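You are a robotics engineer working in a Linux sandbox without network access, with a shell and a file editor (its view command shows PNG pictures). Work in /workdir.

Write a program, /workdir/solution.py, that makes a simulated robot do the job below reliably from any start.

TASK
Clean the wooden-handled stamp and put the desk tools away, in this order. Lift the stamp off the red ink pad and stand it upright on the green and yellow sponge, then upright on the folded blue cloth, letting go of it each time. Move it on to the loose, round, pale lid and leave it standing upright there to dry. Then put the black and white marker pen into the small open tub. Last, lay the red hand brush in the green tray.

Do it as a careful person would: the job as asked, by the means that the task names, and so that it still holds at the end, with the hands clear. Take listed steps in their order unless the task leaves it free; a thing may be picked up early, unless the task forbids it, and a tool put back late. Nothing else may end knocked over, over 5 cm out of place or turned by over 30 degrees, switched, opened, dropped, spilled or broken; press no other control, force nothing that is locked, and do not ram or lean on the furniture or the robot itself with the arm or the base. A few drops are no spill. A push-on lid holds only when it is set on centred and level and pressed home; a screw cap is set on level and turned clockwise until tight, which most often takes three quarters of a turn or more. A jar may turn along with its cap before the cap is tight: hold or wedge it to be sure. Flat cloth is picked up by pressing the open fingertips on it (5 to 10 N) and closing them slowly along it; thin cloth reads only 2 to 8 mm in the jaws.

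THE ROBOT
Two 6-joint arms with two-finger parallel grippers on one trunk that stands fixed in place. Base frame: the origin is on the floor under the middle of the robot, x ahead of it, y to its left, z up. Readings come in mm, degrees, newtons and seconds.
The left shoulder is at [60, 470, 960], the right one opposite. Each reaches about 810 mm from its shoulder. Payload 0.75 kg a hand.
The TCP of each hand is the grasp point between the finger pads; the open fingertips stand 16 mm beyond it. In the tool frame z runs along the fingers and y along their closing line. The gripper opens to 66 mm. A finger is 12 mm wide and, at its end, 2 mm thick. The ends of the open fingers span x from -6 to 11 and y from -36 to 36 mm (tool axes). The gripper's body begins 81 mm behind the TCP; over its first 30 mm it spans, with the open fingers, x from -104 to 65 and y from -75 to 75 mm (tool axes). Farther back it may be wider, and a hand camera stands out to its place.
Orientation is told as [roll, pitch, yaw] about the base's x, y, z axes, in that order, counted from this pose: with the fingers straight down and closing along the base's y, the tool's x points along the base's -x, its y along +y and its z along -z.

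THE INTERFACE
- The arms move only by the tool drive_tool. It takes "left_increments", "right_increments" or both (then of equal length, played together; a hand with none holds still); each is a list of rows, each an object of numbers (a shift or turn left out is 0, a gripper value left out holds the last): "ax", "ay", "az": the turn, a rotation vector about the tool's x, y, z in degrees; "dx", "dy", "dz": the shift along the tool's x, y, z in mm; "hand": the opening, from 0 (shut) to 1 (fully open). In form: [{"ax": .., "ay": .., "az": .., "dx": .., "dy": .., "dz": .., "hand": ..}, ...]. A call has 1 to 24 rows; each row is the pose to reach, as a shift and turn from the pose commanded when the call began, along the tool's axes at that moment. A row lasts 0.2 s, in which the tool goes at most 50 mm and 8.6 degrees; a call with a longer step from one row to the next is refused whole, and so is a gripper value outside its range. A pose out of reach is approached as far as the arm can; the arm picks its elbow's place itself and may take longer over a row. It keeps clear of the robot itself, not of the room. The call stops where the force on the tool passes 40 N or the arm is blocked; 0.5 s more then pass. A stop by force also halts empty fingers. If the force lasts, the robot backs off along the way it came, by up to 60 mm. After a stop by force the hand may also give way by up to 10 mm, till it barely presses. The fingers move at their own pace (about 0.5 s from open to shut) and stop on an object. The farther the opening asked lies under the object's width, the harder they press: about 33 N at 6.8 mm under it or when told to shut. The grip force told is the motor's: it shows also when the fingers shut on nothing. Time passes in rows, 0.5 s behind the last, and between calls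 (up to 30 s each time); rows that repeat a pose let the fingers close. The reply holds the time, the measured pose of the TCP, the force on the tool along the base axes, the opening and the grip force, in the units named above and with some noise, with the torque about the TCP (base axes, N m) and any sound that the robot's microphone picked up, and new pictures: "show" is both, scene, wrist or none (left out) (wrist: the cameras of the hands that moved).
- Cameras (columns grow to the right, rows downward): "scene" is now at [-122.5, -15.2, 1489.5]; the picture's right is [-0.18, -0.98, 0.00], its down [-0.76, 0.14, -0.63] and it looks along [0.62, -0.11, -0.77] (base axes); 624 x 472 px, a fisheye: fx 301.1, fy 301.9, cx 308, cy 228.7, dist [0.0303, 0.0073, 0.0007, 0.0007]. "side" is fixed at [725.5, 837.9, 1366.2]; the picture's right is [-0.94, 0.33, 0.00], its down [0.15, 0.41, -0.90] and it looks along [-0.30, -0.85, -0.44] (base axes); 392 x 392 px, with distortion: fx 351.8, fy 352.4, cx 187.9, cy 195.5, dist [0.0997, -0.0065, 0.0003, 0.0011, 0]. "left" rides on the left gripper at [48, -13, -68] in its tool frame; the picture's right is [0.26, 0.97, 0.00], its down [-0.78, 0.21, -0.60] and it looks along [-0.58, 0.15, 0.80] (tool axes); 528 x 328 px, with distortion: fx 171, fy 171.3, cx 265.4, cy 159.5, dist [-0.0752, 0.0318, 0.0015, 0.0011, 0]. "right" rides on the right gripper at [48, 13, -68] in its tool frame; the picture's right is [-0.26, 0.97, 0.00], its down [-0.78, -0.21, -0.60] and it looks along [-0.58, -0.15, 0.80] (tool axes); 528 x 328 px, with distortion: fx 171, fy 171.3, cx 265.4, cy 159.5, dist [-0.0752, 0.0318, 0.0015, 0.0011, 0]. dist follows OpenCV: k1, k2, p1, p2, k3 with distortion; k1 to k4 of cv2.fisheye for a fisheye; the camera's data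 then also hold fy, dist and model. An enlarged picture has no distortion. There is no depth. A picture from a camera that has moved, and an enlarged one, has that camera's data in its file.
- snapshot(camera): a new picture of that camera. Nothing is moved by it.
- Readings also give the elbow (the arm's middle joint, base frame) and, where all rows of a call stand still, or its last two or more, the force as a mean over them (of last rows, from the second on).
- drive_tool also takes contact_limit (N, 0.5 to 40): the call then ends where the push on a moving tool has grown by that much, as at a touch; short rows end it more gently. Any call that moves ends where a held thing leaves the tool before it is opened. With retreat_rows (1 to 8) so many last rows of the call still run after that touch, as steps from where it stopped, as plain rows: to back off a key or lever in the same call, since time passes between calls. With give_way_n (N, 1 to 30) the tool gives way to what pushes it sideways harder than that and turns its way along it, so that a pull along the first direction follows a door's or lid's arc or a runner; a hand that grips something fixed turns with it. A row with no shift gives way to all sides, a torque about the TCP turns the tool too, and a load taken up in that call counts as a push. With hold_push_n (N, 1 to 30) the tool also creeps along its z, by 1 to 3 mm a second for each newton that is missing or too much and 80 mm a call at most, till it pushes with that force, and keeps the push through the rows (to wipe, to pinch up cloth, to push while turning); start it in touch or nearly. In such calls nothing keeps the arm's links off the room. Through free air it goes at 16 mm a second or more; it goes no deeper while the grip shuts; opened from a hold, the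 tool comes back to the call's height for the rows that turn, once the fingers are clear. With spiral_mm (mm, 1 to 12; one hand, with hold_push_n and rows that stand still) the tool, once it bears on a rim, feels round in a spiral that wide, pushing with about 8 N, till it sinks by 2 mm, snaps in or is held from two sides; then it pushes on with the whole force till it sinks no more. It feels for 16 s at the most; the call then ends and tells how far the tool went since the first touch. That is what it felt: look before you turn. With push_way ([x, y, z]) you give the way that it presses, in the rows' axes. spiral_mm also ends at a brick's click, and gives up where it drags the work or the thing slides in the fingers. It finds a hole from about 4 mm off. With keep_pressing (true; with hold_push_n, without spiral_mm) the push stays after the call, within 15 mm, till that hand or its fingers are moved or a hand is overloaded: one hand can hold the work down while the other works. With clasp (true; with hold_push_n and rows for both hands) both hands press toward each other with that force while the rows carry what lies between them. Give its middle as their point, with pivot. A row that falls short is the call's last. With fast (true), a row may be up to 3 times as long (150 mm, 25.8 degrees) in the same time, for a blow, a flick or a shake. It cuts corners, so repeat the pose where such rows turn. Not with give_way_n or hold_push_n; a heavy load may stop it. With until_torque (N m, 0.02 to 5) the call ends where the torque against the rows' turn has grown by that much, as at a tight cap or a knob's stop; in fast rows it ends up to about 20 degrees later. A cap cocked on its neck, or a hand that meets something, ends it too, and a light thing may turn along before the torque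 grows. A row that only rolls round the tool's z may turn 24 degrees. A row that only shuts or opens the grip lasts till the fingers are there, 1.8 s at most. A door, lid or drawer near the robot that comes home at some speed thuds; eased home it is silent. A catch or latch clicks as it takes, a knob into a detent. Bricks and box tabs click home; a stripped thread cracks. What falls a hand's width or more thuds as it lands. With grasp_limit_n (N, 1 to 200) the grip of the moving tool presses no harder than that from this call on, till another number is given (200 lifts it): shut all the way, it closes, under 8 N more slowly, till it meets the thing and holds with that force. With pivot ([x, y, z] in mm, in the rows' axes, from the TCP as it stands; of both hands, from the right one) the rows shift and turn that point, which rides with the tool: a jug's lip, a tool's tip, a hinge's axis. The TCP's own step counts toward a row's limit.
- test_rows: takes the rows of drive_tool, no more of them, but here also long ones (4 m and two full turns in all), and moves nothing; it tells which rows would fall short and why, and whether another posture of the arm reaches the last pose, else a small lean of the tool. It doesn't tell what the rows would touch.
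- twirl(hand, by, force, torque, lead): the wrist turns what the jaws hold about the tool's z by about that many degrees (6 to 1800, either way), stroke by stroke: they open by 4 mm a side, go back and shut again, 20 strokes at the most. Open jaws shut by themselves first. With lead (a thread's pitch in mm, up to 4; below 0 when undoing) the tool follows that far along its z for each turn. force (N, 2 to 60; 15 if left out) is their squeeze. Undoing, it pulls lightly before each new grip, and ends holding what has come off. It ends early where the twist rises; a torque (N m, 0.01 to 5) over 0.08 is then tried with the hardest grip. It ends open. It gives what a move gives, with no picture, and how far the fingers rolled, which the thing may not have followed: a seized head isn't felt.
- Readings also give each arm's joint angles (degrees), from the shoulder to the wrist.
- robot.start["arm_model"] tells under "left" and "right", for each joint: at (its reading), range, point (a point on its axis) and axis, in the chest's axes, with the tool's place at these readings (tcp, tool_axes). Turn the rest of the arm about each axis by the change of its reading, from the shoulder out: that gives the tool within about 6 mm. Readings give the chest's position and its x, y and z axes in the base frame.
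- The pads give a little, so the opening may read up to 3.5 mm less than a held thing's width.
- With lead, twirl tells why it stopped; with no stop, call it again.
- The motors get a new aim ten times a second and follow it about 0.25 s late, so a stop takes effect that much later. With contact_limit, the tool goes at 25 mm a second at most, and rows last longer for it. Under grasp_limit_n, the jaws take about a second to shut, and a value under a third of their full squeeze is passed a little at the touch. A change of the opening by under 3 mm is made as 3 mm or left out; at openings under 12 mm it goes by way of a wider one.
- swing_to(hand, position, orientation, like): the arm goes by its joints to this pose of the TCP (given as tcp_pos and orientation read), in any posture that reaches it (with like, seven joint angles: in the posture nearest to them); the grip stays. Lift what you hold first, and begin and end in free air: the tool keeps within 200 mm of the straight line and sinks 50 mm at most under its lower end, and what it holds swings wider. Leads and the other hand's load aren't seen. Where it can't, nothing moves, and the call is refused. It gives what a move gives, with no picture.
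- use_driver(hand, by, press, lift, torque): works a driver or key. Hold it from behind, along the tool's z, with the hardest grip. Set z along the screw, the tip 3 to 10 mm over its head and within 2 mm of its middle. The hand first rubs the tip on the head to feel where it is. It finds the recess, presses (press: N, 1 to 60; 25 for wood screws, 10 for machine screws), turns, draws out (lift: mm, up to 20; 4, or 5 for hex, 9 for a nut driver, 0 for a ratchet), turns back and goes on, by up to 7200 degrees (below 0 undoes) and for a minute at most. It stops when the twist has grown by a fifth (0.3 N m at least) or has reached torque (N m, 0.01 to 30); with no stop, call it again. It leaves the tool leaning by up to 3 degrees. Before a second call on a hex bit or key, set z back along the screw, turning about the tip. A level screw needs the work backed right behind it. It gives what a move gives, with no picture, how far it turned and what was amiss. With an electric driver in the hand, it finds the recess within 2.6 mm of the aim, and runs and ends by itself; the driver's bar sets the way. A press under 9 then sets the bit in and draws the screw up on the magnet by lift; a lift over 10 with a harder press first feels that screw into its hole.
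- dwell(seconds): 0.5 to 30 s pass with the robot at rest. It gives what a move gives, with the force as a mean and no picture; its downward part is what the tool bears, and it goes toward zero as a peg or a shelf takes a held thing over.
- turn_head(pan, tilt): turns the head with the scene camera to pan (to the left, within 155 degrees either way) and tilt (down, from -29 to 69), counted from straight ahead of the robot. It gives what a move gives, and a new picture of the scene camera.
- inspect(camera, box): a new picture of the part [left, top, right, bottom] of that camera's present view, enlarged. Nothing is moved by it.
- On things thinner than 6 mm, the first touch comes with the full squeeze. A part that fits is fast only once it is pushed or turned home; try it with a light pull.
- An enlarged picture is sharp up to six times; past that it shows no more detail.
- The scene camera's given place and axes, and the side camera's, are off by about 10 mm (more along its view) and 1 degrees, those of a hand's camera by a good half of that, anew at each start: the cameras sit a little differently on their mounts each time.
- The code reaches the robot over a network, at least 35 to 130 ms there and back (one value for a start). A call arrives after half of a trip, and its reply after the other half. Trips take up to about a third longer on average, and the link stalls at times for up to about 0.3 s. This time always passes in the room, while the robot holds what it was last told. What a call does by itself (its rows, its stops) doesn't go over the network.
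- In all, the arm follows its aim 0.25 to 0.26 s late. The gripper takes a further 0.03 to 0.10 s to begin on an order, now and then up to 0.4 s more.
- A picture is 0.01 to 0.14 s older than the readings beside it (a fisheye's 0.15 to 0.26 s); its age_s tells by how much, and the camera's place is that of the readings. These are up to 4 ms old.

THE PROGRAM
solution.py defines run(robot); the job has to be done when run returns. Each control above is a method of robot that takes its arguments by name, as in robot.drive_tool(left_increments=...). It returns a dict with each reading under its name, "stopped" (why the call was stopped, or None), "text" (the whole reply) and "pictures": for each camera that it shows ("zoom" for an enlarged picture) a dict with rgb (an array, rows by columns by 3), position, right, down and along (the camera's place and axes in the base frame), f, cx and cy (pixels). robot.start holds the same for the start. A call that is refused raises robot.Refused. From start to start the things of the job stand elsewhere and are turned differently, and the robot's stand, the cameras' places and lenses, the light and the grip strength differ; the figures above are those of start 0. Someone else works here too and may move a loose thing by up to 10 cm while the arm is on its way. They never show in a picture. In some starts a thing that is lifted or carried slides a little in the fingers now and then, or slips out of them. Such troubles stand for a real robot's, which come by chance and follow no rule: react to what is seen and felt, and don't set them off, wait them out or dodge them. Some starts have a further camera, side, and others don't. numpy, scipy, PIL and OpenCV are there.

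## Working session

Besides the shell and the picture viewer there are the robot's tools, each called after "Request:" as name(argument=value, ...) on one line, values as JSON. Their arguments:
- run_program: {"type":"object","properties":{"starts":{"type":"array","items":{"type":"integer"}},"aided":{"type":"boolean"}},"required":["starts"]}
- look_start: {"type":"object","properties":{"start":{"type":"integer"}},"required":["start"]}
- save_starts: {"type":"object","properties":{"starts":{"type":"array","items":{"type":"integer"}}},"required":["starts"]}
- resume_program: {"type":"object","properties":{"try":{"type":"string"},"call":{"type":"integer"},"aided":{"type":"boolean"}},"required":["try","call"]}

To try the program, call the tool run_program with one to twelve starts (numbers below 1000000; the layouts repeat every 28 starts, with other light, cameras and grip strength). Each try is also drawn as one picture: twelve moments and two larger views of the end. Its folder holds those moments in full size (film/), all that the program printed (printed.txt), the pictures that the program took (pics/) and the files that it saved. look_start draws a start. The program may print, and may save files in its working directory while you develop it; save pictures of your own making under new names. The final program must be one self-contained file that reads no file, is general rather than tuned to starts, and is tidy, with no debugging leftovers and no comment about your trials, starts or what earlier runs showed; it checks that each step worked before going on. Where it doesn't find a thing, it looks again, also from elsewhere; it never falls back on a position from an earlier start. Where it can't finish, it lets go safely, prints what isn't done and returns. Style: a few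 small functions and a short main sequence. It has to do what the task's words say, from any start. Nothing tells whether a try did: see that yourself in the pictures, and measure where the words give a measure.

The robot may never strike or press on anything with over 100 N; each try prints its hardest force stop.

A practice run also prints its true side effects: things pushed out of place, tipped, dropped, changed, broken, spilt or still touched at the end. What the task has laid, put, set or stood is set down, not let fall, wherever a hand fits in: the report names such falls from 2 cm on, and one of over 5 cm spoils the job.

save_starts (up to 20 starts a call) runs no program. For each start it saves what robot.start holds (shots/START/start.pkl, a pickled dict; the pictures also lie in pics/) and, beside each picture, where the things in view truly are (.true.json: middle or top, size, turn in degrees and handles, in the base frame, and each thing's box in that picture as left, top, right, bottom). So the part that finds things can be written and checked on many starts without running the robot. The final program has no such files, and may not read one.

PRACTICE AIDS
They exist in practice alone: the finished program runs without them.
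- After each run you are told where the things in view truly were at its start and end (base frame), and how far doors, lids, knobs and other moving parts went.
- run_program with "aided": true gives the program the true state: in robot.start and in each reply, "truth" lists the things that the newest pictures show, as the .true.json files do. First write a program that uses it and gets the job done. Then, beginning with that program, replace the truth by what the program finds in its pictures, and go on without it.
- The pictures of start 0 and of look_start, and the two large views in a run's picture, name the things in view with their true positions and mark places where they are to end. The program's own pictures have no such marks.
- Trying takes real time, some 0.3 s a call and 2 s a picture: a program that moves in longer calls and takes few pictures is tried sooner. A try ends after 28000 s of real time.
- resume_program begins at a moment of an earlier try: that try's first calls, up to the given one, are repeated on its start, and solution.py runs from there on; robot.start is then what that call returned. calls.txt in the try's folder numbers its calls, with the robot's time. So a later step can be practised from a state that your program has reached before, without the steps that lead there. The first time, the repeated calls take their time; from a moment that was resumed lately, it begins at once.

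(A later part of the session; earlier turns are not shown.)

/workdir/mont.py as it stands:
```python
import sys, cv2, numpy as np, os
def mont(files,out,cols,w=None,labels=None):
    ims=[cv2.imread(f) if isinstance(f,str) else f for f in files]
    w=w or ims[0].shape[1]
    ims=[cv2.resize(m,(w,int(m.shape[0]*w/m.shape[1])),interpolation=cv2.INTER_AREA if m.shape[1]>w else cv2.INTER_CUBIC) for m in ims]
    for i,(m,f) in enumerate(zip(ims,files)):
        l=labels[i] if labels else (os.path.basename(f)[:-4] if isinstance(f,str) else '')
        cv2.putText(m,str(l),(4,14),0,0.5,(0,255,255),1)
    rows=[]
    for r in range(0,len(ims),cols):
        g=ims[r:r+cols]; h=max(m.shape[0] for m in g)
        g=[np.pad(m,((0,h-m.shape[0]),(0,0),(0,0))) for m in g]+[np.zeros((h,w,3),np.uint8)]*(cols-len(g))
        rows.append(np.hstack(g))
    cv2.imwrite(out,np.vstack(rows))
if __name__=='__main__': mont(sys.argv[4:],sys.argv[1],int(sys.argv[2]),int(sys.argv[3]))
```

View /workdir/m.png

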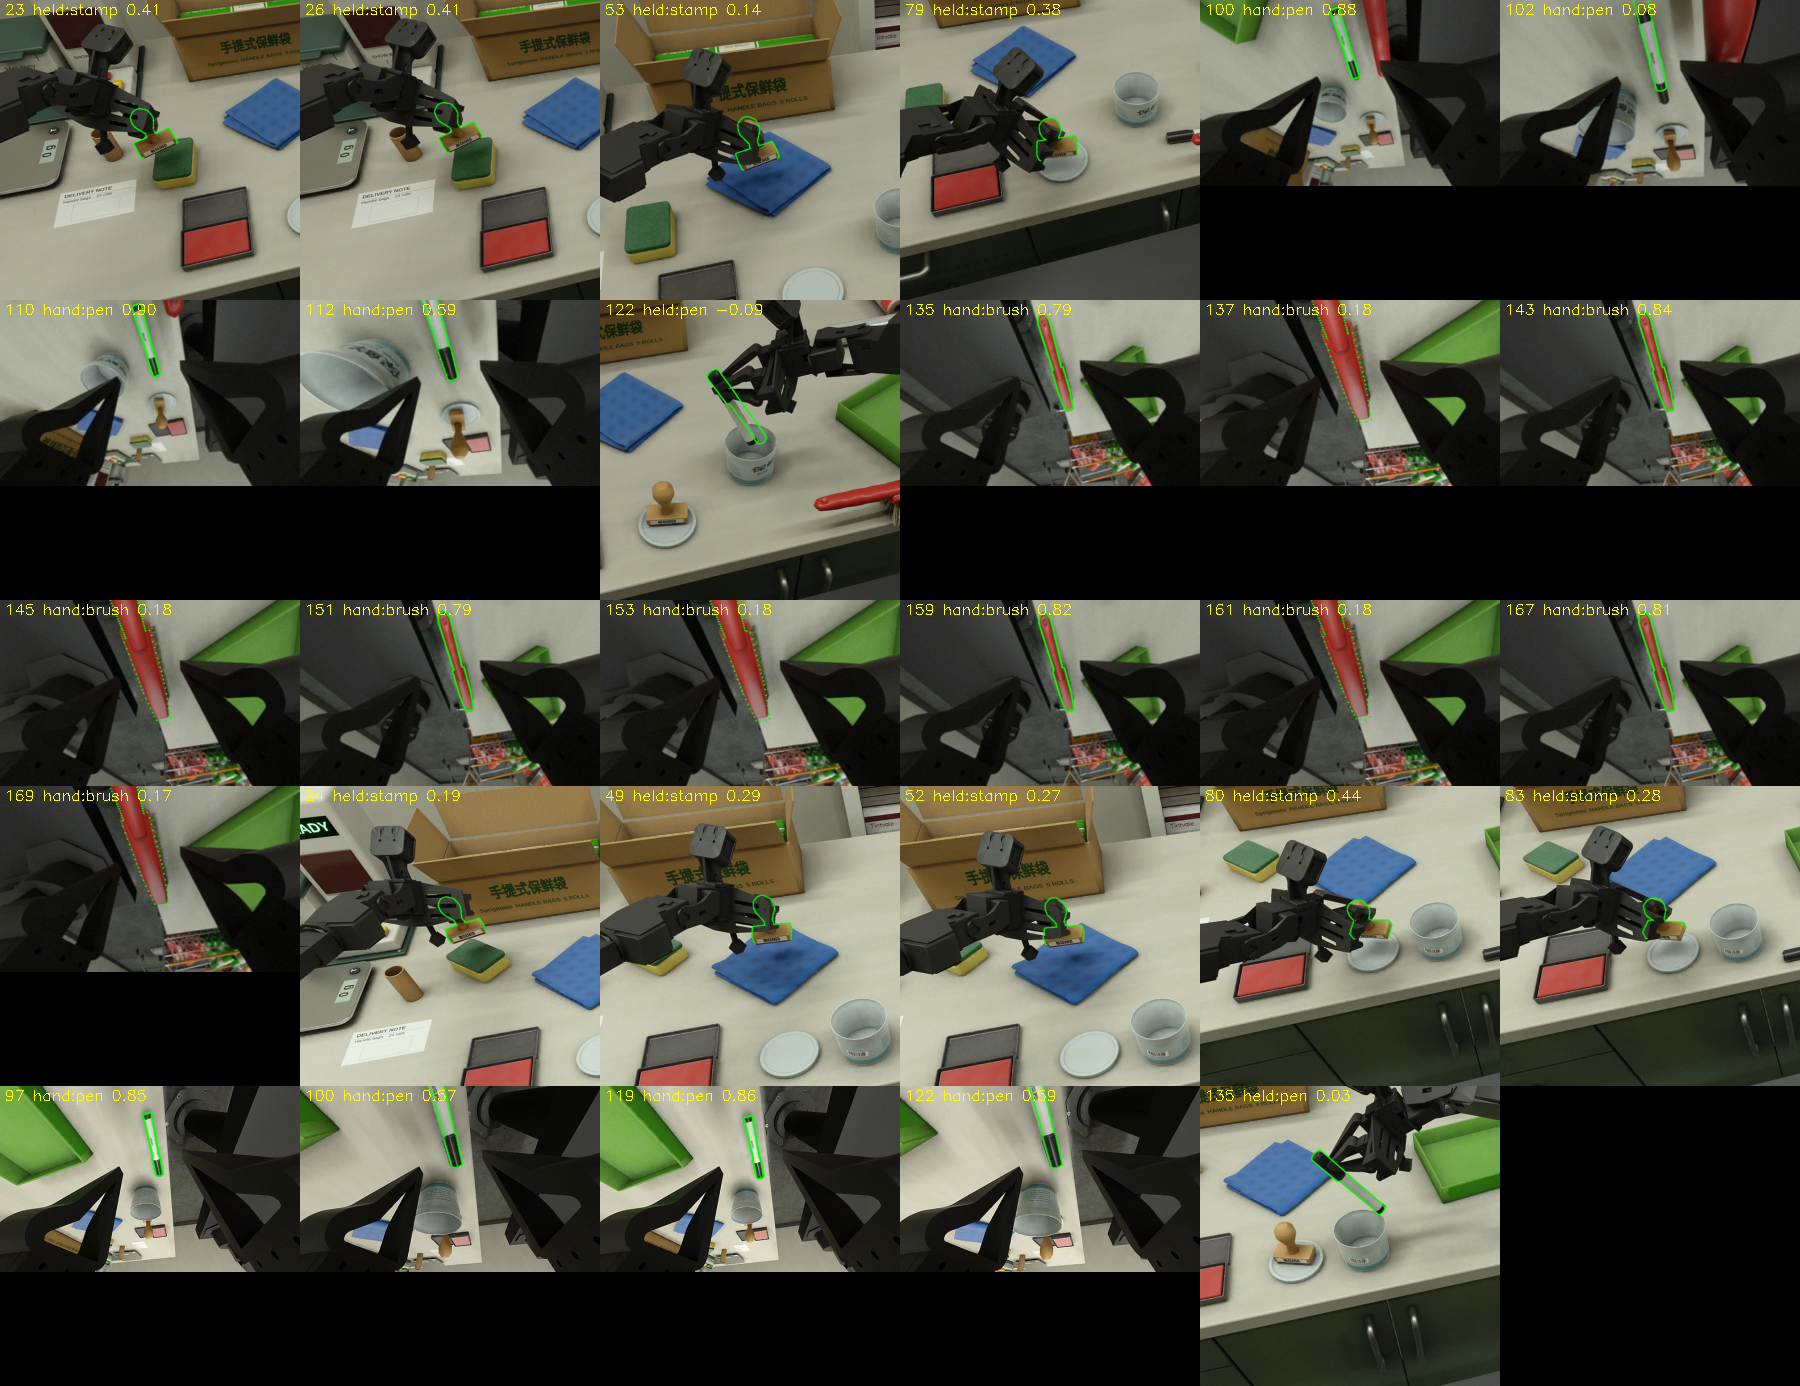

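```bash
cd /workdir && cat dev/main.py
```

```text
"""Clean the stamp on the sponge and the cloth, stand it on the lid, and put the pen and the brush away.

Things are found by fitting their outlines to colour masks. The scene camera surveys the desk, lines
a held thing up with its place and checks the outcome; the hand cameras guide the grasps.
Lengths are in mm, angles in degrees, places in the base frame.
"""
from collections import namedtuple
from itertools import product

import cv2
import numpy as np
from scipy.spatial.transform import Rotation

DESK = 860.0
UP = np.array([0.0, 0.0, 1.0])
FINGERS_DOWN = np.diag([-1.0, 1.0, -1.0])
Pose = namedtuple("Pose", "p R")


class Mishap(Exception):
    """A step did not work out, but may be tried again."""


# ---------------------------------------------------------------- geometry

def turn(x=0.0, y=0.0, z=0.0):
    return Rotation.from_rotvec([x, y, z], degrees=True).as_matrix()


def bearing(v):
    return np.degrees(np.arctan2(v[1], v[0]))


def wrap(angle):
    return (angle + 180) % 360 - 180


def facing(heading, tilt=0.0):
    """Tool axes with the fingers swung from straight down toward a heading."""
    return turn(z=heading) @ turn(y=-tilt) @ FINGERS_DOWN


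def placed(points, pose):
    return np.asarray(points) @ pose.R.T + pose.p


def relative(pose, frame):
    return Pose((pose.p - frame.p) @ frame.R, frame.R.T @ pose.R)


def shifted(pose, by):
    return Pose(pose.p + by, pose.R)


# ---------------------------------------------------------------- shapes

def lathe(*profile):
    """Points of a round upright part, from (height, radius) pairs."""
    a = np.radians(np.arange(7.5, 360, 15))
    return np.vstack([np.c_[r * np.cos(a), r * np.sin(a), np.full(len(a), z)] for z, r in profile])


def rod(*profile):
    """Points of a round part that lies along x, from (x, radius) pairs."""
    return lathe(*profile)[:, ::-1] + [0, 0, 9]


def slab(length, width, low, high, corner=1.0):
    """Points of a box with rounded upright edges."""
    ring = lathe((low, corner), (high, corner))
    return ring + np.sign(ring) * [length / 2 - corner, width / 2 - corner, 0]


def bar(*sections):
    """Points of a part along x with blunt corners, from (x, half width, low, high) sections."""
    return np.array([(x, side * w * k, z) for x, w, low, high in sections for side in (-1, 1)
                     for k, z in ((0.7, low), (1, low + 3), (1, high - 3), (0.7, high))])


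# A shape is a list of coloured convex parts over its origin; a part without colour only hides edges.
# hidden_by names the colours that may cover it, band is the step of the search, yaws are the turns to try.
Shape = namedtuple("Shape", "parts hidden_by band yaws")
SHAPES = {
    "stamp": Shape([("wood", slab(60, 28, 4, 18, 2)), (None, slab(54, 27, -2, 12)), ("wood", lathe((18, 7.5), (37, 6.6))),
                    ("wood", lathe((37, 6.6), (56, 15), (62, 15.6), (71, 14), (78, 7.5)))], ["dark"], 4, range(0, 360, 15)),
    "pen": Shape([("pale", rod((-59, 7.3), (19, 7.3)) + 1.5 * UP), ("sooty", rod((19, 9), (66, 9))), ("sooty", rod((-66, 8), (-59, 8)))],
                 ["red"], 5, range(0, 360, 8)),
    "brush": Shape([("red", bar((-132, 14, 50, 68), (-60, 18, 50, 68), (20, 16, 50, 68))),
                    ("red", bar((0, 11, 57, 72), (130, 12, 62, 78), (142, 6, 64, 77)))], ["dark"], 8, range(0, 360, 6)),
    "sponge": Shape([("moss", slab(90, 60, 29, 32, 9))], ["dark", "wood"], 7, range(0, 180, 12)),
    "cloth": Shape([("blue", slab(146, 146, 4, 20, 10))], ["dark", "wood"], 15, range(0, 90, 10)),
    "tub": Shape([("pale", lathe((2, 36), (67, 41)))], ["dark", "red"], 7, [0]),
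    "lid": Shape([("pale", lathe((6, 45), (9, 45)))], ["dark", "wood"], 6, [0]),
    "tray": Shape([("green", slab(331, 171, 0, 40))], ["dark", "red", "wood"], 12, range(0, 180, 6)),
}
FINGERTIP = np.array([(x * width, y, z) for z, width, ys in ((16, 4.5, (33.5, 34.7)), (-4, 8.9, (34.3, 45))) for x in (-1, 1) for y in ys])
FINGERTIPS = Shape([("dark", FINGERTIP), ("dark", FINGERTIP * [1, -1, 1])], [], 2.5, [0])


def pen_in_tub(flip):
    """What shows of the pen when it leans on the tub's rim, over the tub's origin."""
    leaning = Pose(np.array([24.0, 0.0, 52.0]), turn(y=-47) @ turn(z=flip))
    parts = [(colour, placed(points, leaning)) for colour, points in SHAPES["pen"].parts]
    return Shape(parts + [(None, lathe((0, 41), (67, 43)))], [], 4, range(0, 360, 6))


# ---------------------------------------------------------------- seeing

OTHER, HIDDEN, OWN = range(3)
VOTES = np.array([[-1, -0.7, -1], [0, 0, 0], [1, 0.3, -0.3]])  # by what lies inside and outside an outline


def colours(rgb):
    """Masks of the things' colours, judged against the colour of the desk top."""
    log = np.log(cv2.GaussianBlur(rgb.astype(np.float32), (0, 0), 0.9) + 4)
    tone = np.dstack([log[..., 0] - log[..., 1], log[..., 2] - log[..., 1], log[..., 1]])
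    grey = tone[(abs(tone[..., 0] - 0.05) < 0.17) & (abs(tone[..., 1] + 0.15) < 0.25)]
    desk = np.median(grey[grey[:, 2] > np.percentile(grey[:, 2], 92) - 0.45], axis=0)
    r, b, light = np.moveaxis(tone - desk, 2, 0)
    dark = (light < -1.0) & (abs(r) < 0.3) & (b > -0.4)
    masks = {"wood": (r > 0.1) & (r < 0.62) & (b < -0.22) & (b > -0.35 - 2.6 * r) & ~dark,
             "red": (r > 0.45) & (b > -0.45),
             "moss": (r < -0.22) & (b < 0.1) & (b > 1.2 * r - 0.1) & ~dark,
             "green": (r < -0.18) & (b < 1.2 * r - 0.1),
             "blue": (r < -0.22) & (b > 0.22),
             "pale": (b - r > 0.055) & (b < 0.28) & (b > -0.08) & (r < 0.01) & ~dark,
             "sooty": cv2.morphologyEx(np.uint8((light < -0.75) & (abs(r) < 0.3) & (b > -0.25)), cv2.MORPH_CLOSE, np.ones((5, 5))),
             "dark": dark}
    return {name: cv2.morphologyEx(mask.astype(np.uint8), cv2.MORPH_OPEN, np.ones((3, 3))) for name, mask in masks.items()}


class View:
    """An undistorted picture with its camera and its colour masks."""

    def __init__(self, picture):
        self.eye, self.f, along = picture["position"], picture["f"], picture["along"]
        self.K = np.array([self.f * picture["right"] + picture["cx"] * along, self.f * picture["down"] + picture["cy"] * along, along])
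        self.masks = colours(picture["rgb"])
        self.rgb, self.id = picture["rgb"], picture.get("id")  #DBG

    def project(self, points):
        h = (points - self.eye) @ self.K.T
        return h[..., :2] / np.maximum(h[..., 2:], 5)

    def scale(self, points):
        """Pixels per mm at these points."""
        return self.f / np.maximum((points - self.eye) @ self.K[2], 40)

    def spots(self, colour, height):
        """Where the pixels of a colour lie if they are at this height."""
        pixels = 4 * np.argwhere(self.masks[colour][::4, ::4])[:, ::-1]
        rays = np.c_[pixels, np.ones(len(pixels))] @ np.linalg.inv(self.K).T
        return self.eye + rays * (height - self.eye[2]) / np.minimum(rays[:, 2:], -0.02)

    def blank(self, shape, pose):
        """Take a known thing out of its colour's mask."""
        for colour, points in shape.parts:
            cv2.fillConvexPoly(self.masks[colour], cv2.convexHull(self.project(placed(points, pose)).astype(np.int32)), 0)

    def evidence(self, shape):
        """For each part of a shape, whether a pixel has its colour, may hide it, or is something else."""
        cover = sum((self.masks[colour] for colour in shape.hidden_by), 0 * self.masks["dark"])
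        hidden = cv2.dilate(cover, np.ones((7, 7))) > 0
        layers = np.array([np.where(self.masks.get(colour, 0), OWN, hidden) for colour, _ in shape.parts], np.uint8)
        layers[:, [0, -1]] = layers[:, :, [0, -1]] = HIDDEN
        return layers

    def outline(self, shape, pose, count):
        """Points along a shape's silhouette, their normals in the picture, and the parts they belong to."""
        rims, samples = [], []
        for _, points in shape.parts:
            world = placed(points, pose)
            rim = world[cv2.convexHull(self.project(world).astype(np.float32), returnPoints=False)[:, 0]]
            edges = self.project(np.roll(rim, -1, axis=0)) - self.project(rim)
            lengths = np.linalg.norm(edges, axis=1) + 1e-9
            rims.append((rim, lengths, edges[:, ::-1] * [1, -1] / lengths[:, None]))
        spacing = sum(lengths.sum() for _, lengths, _ in rims) / count
        for part, (rim, lengths, normals) in enumerate(rims):
            if shape.parts[part][0]:
                at = np.interp(np.arange(0, lengths.sum(), spacing), np.r_[0, lengths.cumsum()], range(len(rim) + 1))
                i = at.astype(int) % len(rim)
                samples.append(np.c_[rim[i] + (at % 1)[:, None] * (np.roll(rim, -1, axis=0) - rim)[i], normals[i], 0 * i + part])
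        samples = np.vstack(samples)
        for rim, _, normals in rims:
            outside = self.project(samples[:, :3]) @ normals.T - (self.project(rim) * normals).sum(1)
            samples = samples[outside.max(1) > -0.1]
        return samples[:, :3], samples[:, 3:5], samples[:, 5].astype(int)


def read(layers, parts, pixels):
    columns, rows = np.moveaxis(np.rint(pixels).astype(int), -1, 0)
    return layers[parts, np.clip(rows, 0, layers.shape[1] - 1), np.clip(columns, 0, layers.shape[2] - 1)]


def votes(view, layers, outline, band, shifts):
    """How well an outline, shifted in each of these ways, parts a thing's colour from the rest (1 at best)."""
    points, normals, parts = outline
    pixels, across = view.project(points + shifts[:, None]), normals * band * view.scale(points)[:, None]
    return VOTES[read(layers, parts, pixels - across), read(layers, parts, pixels + across)].sum(1) / (len(points) + 1)


def refine(view, layers, shape, pose, leeway):
    """Pull a shape's outline on to the colour edges near it; returns the score and the pose."""
    middle = np.vstack([points for _, points in shape.parts]).mean(0)
    x, leeway = np.zeros(6), np.array(leeway, float)

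    def moved(by):
        rotation = turn(*by[3:] * leeway[3:]) @ pose.R
        return Pose(pose.p + by[:3] * leeway[:3] + (pose.R - rotation) @ middle, rotation)

    for reach in np.geomspace(2 * shape.band, 2.5, 10):
        points, normals, parts = view.outline(shape, moved(x), 300)
        own, scale, steps = (points - moved(x).p) @ moved(x).R, view.scale(points), np.linspace(-reach, reach, 41)
        lines = read(layers, parts, view.project(points) + steps[:, None, None] * scale[:, None] * normals)
        edges = np.where((lines[:-1] == OWN) & (lines[1:] == OTHER), steps[:-1, None] + reach / 40, 1e3)
        gaps = edges[abs(edges).argmin(0), range(len(points))]
        nudged = np.array([view.project(placed(own, moved(x + 0.01 * unit))) for unit in np.eye(6)])
        slopes = ((nudged - view.project(points)) * normals).sum(2) / scale / 0.01
        weights = 2 * np.maximum(1 - (gaps / reach) ** 2, 0) ** 2 / reach ** 2
        x += np.linalg.solve(slopes * weights @ slopes.T + np.eye(6), slopes @ (weights * gaps) - x)
    return votes(view, layers, view.outline(shape, moved(x), 300), shape.band / 2 + 0.5, np.zeros((1, 3)))[0], moved(x)


def best(findings):
    return max(findings, key=lambda finding: finding[0], default=(0.0, None))


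def fit(view, shape, guesses, reach, leeway):
    """The score and pose of a shape's best fit within reach of any of the guesses.

    leeway tells how far it may then still be off, along and about the base axes."""
    steps = [np.arange(-(span // shape.band), span // shape.band + 1) * shape.band for span in (reach, reach, leeway[2])]
    layers, shifts, rough = view.evidence(shape), np.array(list(product(*steps))), []
    for guess in guesses:
        scores = votes(view, layers, view.outline(shape, guess, 100), shape.band, shifts)
        rough.append((scores.max(), shifted(guess, shifts[scores.argmax()])))
    rough.sort(key=lambda finding: -finding[0])
    return best(refine(view, layers, shape, pose, leeway) for _, pose in rough[:5])


def search(view, shape, around, radius):
    """Fit a shape, turned about the vertical in any way, wherever its colour shows around a pose."""
    colour, points = shape.parts[0]
    spots = view.spots(colour, placed(points, around)[:, 2].mean()) - around.p
    cells, counts = np.unique(np.round(spots[np.hypot(*spots.T[:2]) < radius] / 80) * [80, 80, 0], axis=0, return_counts=True)
    guesses = [Pose(around.p + cell, turn(z=yaw) @ around.R) for cell in cells[counts > 5] for yaw in shape.yaws]
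    return fit(view, shape, guesses, 50, (20, 20, 0.1, 0.01, 0.01, 10))


# ---------------------------------------------------------------- moving

class Arm:
    """One arm. It moves on arcs about its shoulder and makes up for its friction by moving again."""

    REACH = 590  # from the shoulder to the wrist, which lies 200 behind the TCP

    def __init__(self, robot, side, sign, resting_azimuth):
        self.robot, self.side, self.sign, self.reading = robot, side, sign, robot.start
        self.shoulder = np.array([60.0, 470.0 * sign, 960.0])
        self.rest = self.from_polar([resting_azimuth, 255, 200, 0, 0, 0])
        self.mount = (0.0, np.zeros(3))  # score and size of the hand camera's shift on its mount

    @property
    def pose(self):
        angles = self.reading[self.side + "_orientation"]
        return Pose(np.array(self.reading[self.side + "_tcp_pos"]), Rotation.from_euler("xyz", angles, degrees=True).as_matrix() @ FINGERS_DOWN)

    @property
    def gap(self):
        return self.reading[self.side + "_finger_gap"]

    def azimuth(self, point):
        return bearing(point - self.shoulder)

    def stretch(self, pose):
        return np.linalg.norm(pose.p - 200 * pose.R[:, 2] - self.shoulder)

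    def to_polar(self, pose):
        """Azimuth, radius and height from the shoulder, then the tool's lean and roll as the arm sees them."""
        offset, axes = pose.p - self.shoulder, turn(z=-self.azimuth(pose.p)) @ pose.R @ FINGERS_DOWN
        lean = Rotation.align_vectors([axes[:, 2]], [UP])[0]
        return np.r_[bearing(offset), np.hypot(*offset[:2]), offset[2], lean.as_rotvec(degrees=True)[:2], bearing(lean.inv().apply(axes[:, 0]))]

    def from_polar(self, q):
        return Pose(self.shoulder + turn(z=q[0]) @ [q[1], 0, q[2]], turn(z=q[0]) @ turn(q[3], q[4]) @ turn(z=q[5]) @ FINGERS_DOWN)

    def within_reach(self, pose):
        """The pose, leant outward if the arm is too short for it."""
        axis = np.cross(turn(z=self.azimuth(pose.p))[:, 0], UP)
        leant = [Pose(pose.p, turn(*angle * axis) @ pose.R) for angle in range(40)]
        return next((option for option in leant if self.stretch(option) < self.REACH), leant[-1])

    def drive(self, rows, **options):
        self.reading = self.robot.drive_tool(**{self.side + "_increments": rows}, **options)
        return self.reading["stopped"]

    def move(self, goal, step=30, **options):
        """Go to a pose; returns why the arm stopped early, if it did."""
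        origin = self.pose
        start, end = self.to_polar(origin), self.to_polar(self.within_reach(goal))
< truncated lines 302-320 >
...      if self.move(goal):
                raise Mishap("the arm was stopped on its way")
            if np.linalg.norm(self.pose.p - goal.p) < tolerance:
                break

    def rise(self, height):
        if self.pose.p[2] < height - 15:
            self.move(shifted(self.pose, (height - self.pose.p[2]) * UP))

    def park(self):
        if np.linalg.norm(self.pose.p - self.rest.p) > 60:
            self.rise(1070)
            self.move(self.rest, step=45)

    def touch_down(self, goal, tries):
        """Sink gently to a pose or till something bears the tool; friction alone may feel like a touch."""
        self.go(shifted(goal, 22 * UP))
        for _ in range(tries):
            before = self.pose.p[2]
            self.move(shifted(goal, -18 * UP), step=3, contact_limit=4.5)
            if before - self.pose.p[2] < 2 or self.pose.p[2] < goal.p[2]:
                break

    def grip(self, opening):
        self.drive([{"hand": opening / 66}] * 2)
        log("   grip", opening, "gap", self.gap)  #DBG

    def look(self):
        """A view from the hand camera, whose true place is worked out from the open fingertips."""
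        view = View(self.robot.inspect(camera=self.side, box=[100, 0, 428, 328])["pictures"]["zoom"])
        score, tips = fit(view, FINGERTIPS, [self.pose], 16, (10, 10, 18, 1, 1, 1))
        log_fit("tips", view, FINGERTIPS, score, tips, np.round(-relative(tips, self.pose).p, 1))  #DBG
        self.mount = best([self.mount, (score, -relative(tips, self.pose).p)])
        view.eye = view.eye + self.pose.R @ self.mount[1]
        return view


# ---------------------------------------------------------------- the desk and its things

class Desk:
    """Keeps track of where the things are."""

    TILES = [np.array([470.0, y, DESK]) for y in (230, -150, -530)]
    SURE = 0.42

    def __init__(self, robot):
        self.robot, self.places, self.heights = robot, {}, {"stamp": DESK + 14}
        self.arms = [Arm(robot, "left", 1, 15), Arm(robot, "right", -1, -100)]
        self.camera = robot.turn_head(pan=-15, tilt=50)["pictures"]["scene"]

    def look(self, point, radius):
        """An enlarged view from the fisheye scene camera."""
        camera, offset = self.camera, point - self.camera["position"]
        across = np.array([offset @ camera["right"], offset @ camera["down"]])
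        angle = np.arctan2(np.hypot(*across), offset @ camera["along"])
        middle = [camera["cx"], camera["cy"]] + camera["f"] * angle * across / (np.hypot(*across) + 1e-9)
        half = camera["f"] * np.arctan(radius / np.linalg.norm(offset))
        box = np.clip([middle - half, middle + half], 0, camera["rgb"].shape[1::-1])
        return View(self.robot.inspect(camera="scene", box=box.astype(int).ravel().tolist())["pictures"]["zoom"])

    def clear_views(self):
        """Views of the whole desk with the arms out of the way."""
        for arm in self.arms:
            arm.park()
        return [(self.look(tile, 330), tile, 380) for tile in self.TILES]

    def ever_wider_views(self, name):
        """Where the thing was, then the whole desk, then from above with each hand."""
        if name in self.places:
            yield [(self.look(self.places[name].p, 230), self.places[name].p, 200)]
        yield self.clear_views()
        for tile in self.TILES:
            arm = self.arms[tile[1] < 0]
            arm.go(Pose(tile + [-130, 0, 260], facing(0)))
            views = [(arm.look(), tile, 380)]
            arm.park()
            yield views

    def spot(self, name, views):
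        """Note a thing's place if these views show it."""
        if name == "lid" and "tub" in self.places:  # the tub's mouth looks like a lid
            for view, _, _ in views:
                view.blank(SHAPES["tub"], self.places["tub"])
        height = self.heights.get(name, DESK)
        score, pose = best(search(view, SHAPES[name], Pose(np.r_[point[:2], height], np.eye(3)), radius) for view, point, radius in views)
        log_fit(name, min(views, key=lambda v: np.linalg.norm(v[1] - pose.p) if pose else 0)[0], SHAPES[name], score, pose)  #DBG
        if score > self.SURE:
            self.places[name] = pose
        return score > self.SURE

    def survey(self):
        views = self.clear_views()
        for name in SHAPES:
            self.spot(name, views)

    def find(self, name):
        if not any(self.spot(name, views) for views in self.ever_wider_views(name)):
            raise Mishap(f"the {name} is nowhere to be seen")
        return self.places[name]


FLOORS = {"sponge": 32, "cloth": 20, "lid": 9, "tub": 4, "tray": 4}  # over the desk


def stamp_grasps(arm, stamp):
    knob = placed([0, 0, 61], stamp)
    return [Pose(knob, facing(arm.azimuth(knob), tilt)) for tilt in (30, 40, 50, 60)]


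def pen_grasps(arm, pen):
    """Near either end, with the long part toward the tool's x."""
    return [Pose(placed([43 * end, 0, 9], pen) + 7 * UP, facing(bearing(end * pen.R[:, 0]))) for end in (-1, 1)]


def brush_grasps(arm, brush):
    return [Pose(placed([-20, 0, 62], brush), facing(bearing(end * brush.R[:, 0]))) for end in (-1, 1)]


def standing(foot, axis, spot, heading, lean=0.0):
    """The tool's pose that puts a point of the held thing on a spot and an axis of it upright, or leaning."""
    axes = facing(heading, np.degrees(np.arctan2(-axis[0], -axis[2])) - lean)
    return Pose(spot - axes @ foot, axes)


def stamp_setting(arm, held, place, heading):
    """On the middle of its place, or a little nearer if that is at the end of the arm's reach."""
    outward = turn(z=arm.azimuth(place.p))[:, 0]
    spot = place.p - outward * np.clip((place.p - arm.shoulder) @ outward - 730, 0, 35)
    return standing(held.p, held.R[:, 2], spot, arm.azimuth(spot))


def pen_setting(arm, held, tub, heading):
    """Leaning in the tub, with the hand a little askew so that the wrist is never straight."""
    heading, end = arm.azimuth(tub.p) - 25 * arm.sign, np.sign(held.R[0, 0])
    return standing(placed([67 * end, 0, 9], held), -end * held.R[:, 0], tub.p + turn(z=heading) @ [-14, 0, 4], heading, lean=28)


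def brush_setting(arm, held, tray, heading):
    """Along the tray, turned as little as need be, and toward its near side if it is far away."""
    heading += wrap(2 * (bearing(tray.R[:, 0]) - heading)) / 2
    inward = (arm.shoulder - tray.p) @ tray.R[:, 1]
    spot = tray.p + tray.R[:, 1] * np.sign(inward) * np.clip(np.hypot(*(tray.p - arm.shoulder)[:2]) - 545, 0, 35)
    return standing(held.p, held.R[:, 2], spot, heading)


# How each thing is handled: the ways to grasp and to set it, the jaws' opening as they come and the
# range of their gap on it, the TCP's height while carrying, and the lift over its place before it goes down.
Handling = namedtuple("Handling", "grasps setting opening gaps carry hover")
HANDLING = {"stamp": Handling(stamp_grasps, stamp_setting, 66, (20, 36), 1025, 40),
            "pen": Handling(pen_grasps, pen_setting, 38, (12, 24), 1020, 85),
            "brush": Handling(brush_grasps, brush_setting, 66, (24, 44), 1015, 70)}


def floor_of(desk, target):
    place = desk.places[target]
    return Pose(np.r_[place.p[:2], DESK + FLOORS[target]], place.R)


def crowding(desk, name, grasp):
    """How far the tall things come into the room that the hand needs for a grasp."""
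    tall = [placed([(x, 0, 0) for x in range(-half, half + 1, 10)], desk.places[other])
            for other, half in (("brush", 140), ("stamp", 10), ("tub", 20)) if other != name and other in desk.places]
    return max([0.0] + [110 - np.hypot(*(points - grasp.p).T[:2]).min() for points in tall])


def choose_grasp(desk, name, target):
    """The arm and the grasp that leave most reach and room at both ends of the way."""
    how, thing = HANDLING[name], desk.places[name]

    def cost(arm, grasp):
        setting = how.setting(arm, relative(thing, grasp), floor_of(desk, target), bearing(grasp.R[:, 1]) - 90)
        ends = [shifted(grasp, 20 * UP), shifted(setting, 30 * UP)]
        strain = sum(max(arm.stretch(end) - 570, 0) + 3 * max(abs(arm.to_polar(end)[5]) - 155, 0) + 0.03 * abs(arm.to_polar(end)[5]) for end in ends)
        return strain + crowding(desk, name, grasp) + 30 * (1 + grasp.R[2, 2]) + 0.02 * arm.stretch(grasp)

    options = [(cost(arm, grasp), arm, index) for arm in desk.arms for index, grasp in enumerate(how.grasps(arm, thing))]
    log("   options", [(round(c), a.side[0], i) for c, a, i in options])  #DBG
    return min(options, key=lambda option: option[0])[1:]


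def sight(arm, name, expected, reach):
    """A thing's pose by the hand camera, with the slant taken out that the arm's sag adds."""
    view, shape = arm.look(), SHAPES[name]
    score, pose = fit(view, shape, [Pose(expected.p, turn(z=yaw) @ expected.R) for yaw in (0, -8, 8)], reach, (15, 15, reach / 3, 3, 3, 8))
    log_fit("hand:" + name, view, shape, score, pose, np.round(pose.p - expected.p, 1))  #DBG
    if score < 0.3:
        raise Mishap(f"the {name} is not where it was")
    return pose


def way_out(desk, pen, grasp):
    """The sideways shift that takes the pen out from under the brush's handle."""
    if "brush" not in desk.places:
        return np.zeros(3)
    brush = desk.places["brush"]
    side = np.sign(relative(grasp, brush).p[1])
    points = placed([(x, 0, 0) for x in range(-67, 68, 10)], relative(pen, brush))
    return side * brush.R[:, 1] * max([0.0] + [42 - side * y for x, y, _ in points if abs(x) < 165])


def check_hold(arm, name):
    low, high = HANDLING[name].gaps
    if not low < arm.gap < high:
        raise Mishap(f"the {name} is not in the hand")


def pick(desk, arm, name, choice):
    """Take a thing up; returns its pose in the hand and how much higher the arm reads than the desk's heights."""
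    how, thing = HANDLING[name], desk.places[name]
    grasp = how.grasps(arm, thing)[choice]
    axes = facing(bearing(grasp.R[:, 1]) - 90, min(np.degrees(np.arccos(-grasp.R[2, 2])), 30))
    above = Pose(placed([0, 0, 39 if name != "pen" else 0], thing) - axes @ [-32, 0, 135 if name != "brush" else 170], axes)
    if np.linalg.norm(arm.pose.p - above.p) > 100:
        arm.rise(1070)
        arm.go(Pose(np.r_[above.p[:2], 1080], axes))
    arm.go(above)
    thing = sight(arm, name, thing, 60)
    grasp = how.grasps(arm, thing)[choice]
    arm.go(shifted(grasp, -55 * grasp.R[:, 2]), 6)
    thing = sight(arm, name, thing, 18)
    grasp = how.grasps(arm, thing)[choice]
    arm.grip(how.opening)
    arm.go(shifted(grasp, -32 * grasp.R[:, 2]), 3)
    if name == "pen":
        arm.touch_down(grasp, 3)
    else:
        arm.go(shifted(grasp, -12 * grasp.R[:, 2]))
        arm.go(grasp)
    held, excess = relative(thing, arm.pose), thing.p[2] - desk.places[name].p[2]
    arm.grip(0)
    log_truth(name, "grasped")  #DBG
    check_hold(arm, name)
    aside = way_out(desk, desk.places[name], how.grasps(arm, desk.places[name])[choice]) if name == "pen" else np.zeros(3)
    if aside.any():
        arm.go(shifted(arm.pose, 22 * UP))
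        arm.go(shifted(arm.pose, aside))
    arm.rise(how.carry)
    log_truth(name, "lifted")  #DBG
    check_hold(arm, name)
    return held, excess


def put(desk, arm, name, target, held, excess):
    """Carry a held thing over its place, line it up there by the scene camera, and set it down."""
    how, heading = HANDLING[name], bearing(arm.pose.R[:, 1]) - 90
    for _ in range(5):
        setting = how.setting(arm, held, shifted(floor_of(desk, target), excess * UP), heading)
        hover = shifted(setting, how.hover * UP)
        away = np.hypot(*(hover.p - arm.pose.p)[:2])
        if away < 5:
            break
        if away > 50:
            arm.rise(how.carry)
            arm.go(Pose(np.r_[hover.p[:2], max(hover.p[2], how.carry)], hover.R))
        arm.go(hover, 5)
        check_hold(arm, name)
        view = desk.look(desk.places[target].p + 40 * UP, 230)
        if desk.spot(target, [(view, desk.places[target].p, 200)]):
            expected = Pose(placed(held.p, arm.pose) - excess * UP, arm.pose.R @ held.R)
            score, seen = fit(view, SHAPES[name], [expected], 56, (20, 20, 0.1, 5, 5, 5))
            log_fit("held:" + name, view, SHAPES[name], score, seen, np.round(seen.p - expected.p, 1), np.round(Rotation.from_matrix(seen.R @ expected.R.T).as_rotvec(degrees=True)))  #DBG
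            if score > 0.25:
                held = relative(shifted(seen, excess * UP), arm.pose)
    log_truth(name, "hover")  #DBG
    arm.touch_down(setting, 1 if name == "pen" else 3)
    check_hold(arm, name)
    log_truth(name, "down")  #DBG
    let_go(arm)
    desk.heights[name] = DESK + FLOORS[target]
    desk.places[name] = floor_of(desk, target)


def let_go(arm):
    arm.grip(min(66, arm.gap + 32))
    arm.move(shifted(arm.pose, -55 * arm.pose.R[:, 2] + 35 * UP))
    arm.grip(66)
    arm.rise(1070)


def is_in_place(desk, name, target):
    place = desk.find(target)
    view = desk.look(place.p + 40 * UP, 230)
    if name == "pen":
        guesses = [Pose(place.p, turn(z=yaw)) for yaw in range(0, 360, 6)]
        score, pose = best(fit(view, pen_in_tub(flip), guesses, 8, (5, 5, 3, 3, 3, 5)) for flip in (0, 180))
        log_fit("pen in tub", view, pen_in_tub(0), score, pose)  #DBG
        return score > desk.SURE
    if not desk.spot(name, [(view, place.p, 200)]):
        return False
    offset = abs(relative(desk.places[name], place).p[:2])
    log("   offset", np.round(offset, 1))  #DBG
    return all(offset < {"sponge": (28, 18), "cloth": (55, 55), "lid": (18, 18), "tray": (35, 65)}[target])


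def transfer(desk, name, target):
    """Move a thing to its place and check that it is there; tries again if not."""
    for _ in range(5):
        try:
            desk.find(name)
            if target not in desk.places:
                desk.find(target)
            arm, choice = choose_grasp(desk, name, target)
            log("==", name, target, arm.side, choice)  #DBG
            for other in desk.arms:
                if other is not arm:
                    other.park()
            put(desk, arm, name, target, *pick(desk, arm, name, choice))
            log_truth(name, "left"); log_truth(target, "left")  #DBG
            if is_in_place(desk, name, target):
                return True
        except Mishap as mishap:
            print(f"{name} to {target}: {mishap}")
            for arm in desk.arms:
                if arm.gap < 60:
                    let_go(arm)
                arm.park()
    return False


STEPS = [("stamp", "sponge"), ("stamp", "cloth"), ("stamp", "lid"), ("pen", "tub"), ("brush", "tray")]


def run(robot):
    desk = Desk(robot)
    desk.survey()
    for done, (name, target) in enumerate(STEPS):
        if not transfer(desk, name, target):
            print("Not done:", ", ".join(f"{name} to {target}" for name, target in STEPS[done:]))
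            break
    for arm in desk.arms:
        arm.park()
```

```bash
cd /workdir && cat dev/dbg.py dev/build.sh dev/fits.py dev/tools.py; ls runs dev
```

```text
# ---- development wrapper
import pickle, traceback
_f = open('dbg.txt', 'w'); LOG = []; FITS = []; TRUTH = {}
NAMES = {'stamp':'rubber stamp','sponge':'sponge','cloth':'folded cleaning cloth','lid':'lid','tub':'small bowl cover tub','pen':'marker pen','brush':'hand brush','tray':'display tray'}
np.set_printoptions(suppress=True, precision=1)
def log(*a): _f.write(' '.join(map(str, a)) + '\n'); _f.flush()
def log_move(arm, goal):
    import sys
    f = sys._getframe(2); names = []
    while f and len(names) < 2 and f.f_code.co_name != '_run': names.append(f'{f.f_code.co_name}'); f = f.f_back
    r = arm.reading; h = arm.side; p = arm.pose
    log(f"   m#{len(LOG)-1}", '<'.join(names), h[0], 't=%.0f' % r['time'], np.round(p.p).astype(int), 'e', np.round(p.p - goal.p, 1), np.round(Rotation.from_matrix(p.R @ goal.R.T).as_rotvec(degrees=True)).astype(int), 'F', np.round(r[h+'_ft_force']).astype(int), 'gap', arm.gap, 'J', np.round(r[h+'_joint angles']).astype(int)[[0,1,3,4,5,6]])
def true_of(name):
    t = TRUTH.get(NAMES.get(name.split(':')[-1]))
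    return None if t is None else (t.get('centre', t.get('top')), t.get('yaw'), t.get('tilt'))
def log_truth(name, tag):
    if TRUTH: log('   truth', tag, name, true_of(name))
def log_fit(name, view, shape, score, pose, *more):
    FITS.append((name, view.id, view.eye, [(c, np.array(q)) for c, q in shape.parts], score, None if pose is None else tuple(pose)))
    log(f'   fit#{view.id}', name, '%.2f' % score, None if pose is None else (np.round(pose.p).astype(int).tolist(), round(bearing(pose.R[:, 0]))), *more, true_of(name) if TRUTH and name != 'tips' else '')
class Recorder:
    def __init__(s, r): s.r = r; s.start = r.start; s.Refused = r.Refused; LOG.append(('start', r.start, {}))
    def __getattr__(s, n):
        def call(**kw):
            rep = getattr(s.r, n)(**kw)
            for t in rep.get('truth', []) or []:
                k = 'small bowl cover tub' if t['name'] == 'tub' else t['name']
                if 'centre' in t or k not in TRUTH or 'centre' not in TRUTH[k]: TRUTH[k] = t
            for p in (rep.get('pictures') or {}).values(): p['id'] = len(LOG)
            LOG.append((n, rep, kw)); return rep
        return call
_run = run; _print = print
def print(*a): _print(*a); log('PRINT', *a)
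def run(robot):
    try: _run(Recorder(robot))
    except Exception: log(traceback.format_exc()); raise
    finally: pickle.dump((LOG, FITS), open('log.pkl', 'wb'))
#!/bin/bash
cd /workdir/dev
if [ "$1" = final ]; then grep -v '#DBG' main.py > ../solution.py; else cat main.py dbg.py > ../solution.py; fi
python3 -c "import ast;ast.parse(open('/workdir/solution.py').read())" && wc -l ../solution.py
# usage: fits.py RUN names(comma, prefix) [cols] [w] [ids] [mask]
from tools import *
import sys,os; os.chdir('/workdir'); load_main(globals())
ims=[];labs=[]
for run_ in sys.argv[1].split(','):
  L,F=load2('runs/'+run_); names=sys.argv[2].split(','); ids=eval(sys.argv[5]) if len(sys.argv)>5 else None
  for name,i,eye,parts,score,pose in F:
    if any(name.startswith(n) for n in names) and (not ids or i in ids):
        v=View(L[i][1]['pictures']['zoom']); v.eye=eye
        im=overlay(v,[(Shape(parts,[],0,0),None if pose is None else Pose(*pose),(0,255,0))])
        if len(sys.argv)>6: im=np.vstack([im,paint(v)])
        ims.append(im); labs.append(f'{i} {name} {score:.2f}')
mont(ims,'m.png',int(sys.argv[3]),int(sys.argv[4]),labs)
import sys; sys.path.insert(0,'/workdir'); sys.path.insert(0,'/workdir/dev')
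import numpy as np, cv2
from base import project as dproject
from lg import pics, load
from mont import mont
def pinhole(p,box=None,size=None):
    """imitate inspect from a raw picture"""
    if 'model' not in p: return p
    H,W=p['rgb'].shape[:2]; size=size or W
    box=box or [100,0,428,328]
    K=np.array([[p['f'],0,p['cx']],[0,p['fy'],p['cy']],[0,0,1]])
    c=np.array([[box[0],(box[1]+box[3])/2],[box[2],(box[1]+box[3])/2],[(box[0]+box[2])/2,box[1]],[(box[0]+box[2])/2,box[3]]],float)[:,None]
    n=(cv2.fisheye.undistortPoints(c,K,p['dist']) if p['model']=='fisheye' else cv2.undistortPoints(c,K,p['dist']))[:,0]
    lo,hi=n.min(0),n.max(0); f=size/(hi-lo).max(); cx,cy=size/2-f*(lo+hi)/2
    u,v=np.meshgrid(np.arange(size),np.arange(size))
    P=p['position']+1000*(((u-cx)/f)[...,None]*p['right']+((v-cy)/f)[...,None]*p['down']+p['along'])
    m=dproject(p,P.reshape(-1,3)).reshape(size,size,2).astype(np.float32)
    return dict(rgb=cv2.remap(p['rgb'],m[...,0],m[...,1],cv2.INTER_LINEAR,borderMode=cv2.BORDER_REPLICATE),position=p['position'],right=p['right'],down=p['down'],along=p['along'],f=f,cx=cx,cy=cy)
COL=dict(wood=(255,160,0),red=(255,0,0),moss=(0,110,60),green=(60,255,0),blue=(0,60,255),pale=(0,255,255),dark=(90,0,90),white=(255,255,255))
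def paint(v):
    im=(v.rgb*0.6).astype(np.uint8)
    for k,m in v.masks.items():
        if k in COL: im[m>0]=COL[k]
    return np.ascontiguousarray(im[...,::-1])
NAMES={'stamp':'rubber stamp','sponge':'sponge','cloth':'folded cleaning cloth','lid':'lid','tub':'small bowl cover tub','pen':'marker pen','brush':'hand brush','tray':'display tray'}
def true_pose(T,n,ns):
    t=T[NAMES[n]]; c=np.array(t.get('centre',t.get('top')),float)
    if n=='sponge': q=np.array(t['corners']); e=[q[1]-q[0],q[2]-q[1]]; yaw=ns['bearing'](max(e,key=lambda v:np.hypot(*v[:2])))
    else: yaw=t['yaw']
    if n=='brush': yaw+=180
    z=t['foot_top_z'][0] if n in('stamp','brush') else 860
    return ns['Pose'](np.array([c[0],c[1],z]),ns['turn'](z=yaw))
def overlay(v,items,up=1):
    im=np.ascontiguousarray(v.rgb[...,::-1]); im=cv2.resize(im,None,fx=up,fy=up,interpolation=cv2.INTER_CUBIC)
    for shape,pose,col in items:
        if pose is None: continue
        for q in v.project(v.outline(shape,pose,250)[0]): cv2.circle(im,tuple(np.round(np.clip((q+.5)*up-.5,-2e4,2e4)*8).astype(int).tolist()),8,col,-1,cv2.LINE_AA,3)
    return im
def replay(run):
    T={}
    for i,(tag,rep,st) in enumerate(load(run)):
        for t in rep.get('truth',[]) or []:
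            n='small bowl cover tub' if t['name']=='tub' else t['name']
            if 'centre' in t or n not in T or 'centre' not in T[n]: T[n]=t
        yield i,tag,rep,st,T
def load_main(ns):
    exec(''.join(l for l in open('/workdir/dev/main.py') if '#DBG' not in l or 'self.rgb' in l),ns)
def load2(run):
    import pickle
    return pickle.load(open(f'{run}/log.pkl','rb'))
def crop(im,c,w):
    c=np.clip(np.array(c).astype(int),0,np.array(im.shape[1::-1])); im=np.pad(im,((w,w),(w,w),(0,0))); return im[c[1]:c[1]+2*w,c[0]:c[0]+2*w].copy()
dev:
base.py
build.sh
col.py
dbg.py
e1.py
e2.py
err.py
fits.py
head.py
main.py
motion.py
t_col.py
t_fing.py
t_fit.py
t_opt.py
t_plan.py
t_shape.py
t_survey.py
tools.py
vis.py
vis0.py
vis1.py

runs:
003_start1
004_start1
005_start1
006_start1
007_start0
007_start13
007_start2
007_start23
007_start5
007_start6
008_start15
008_start2
008_start22
008_start27
008_start5
008_start8
009_start5
009_start8
```

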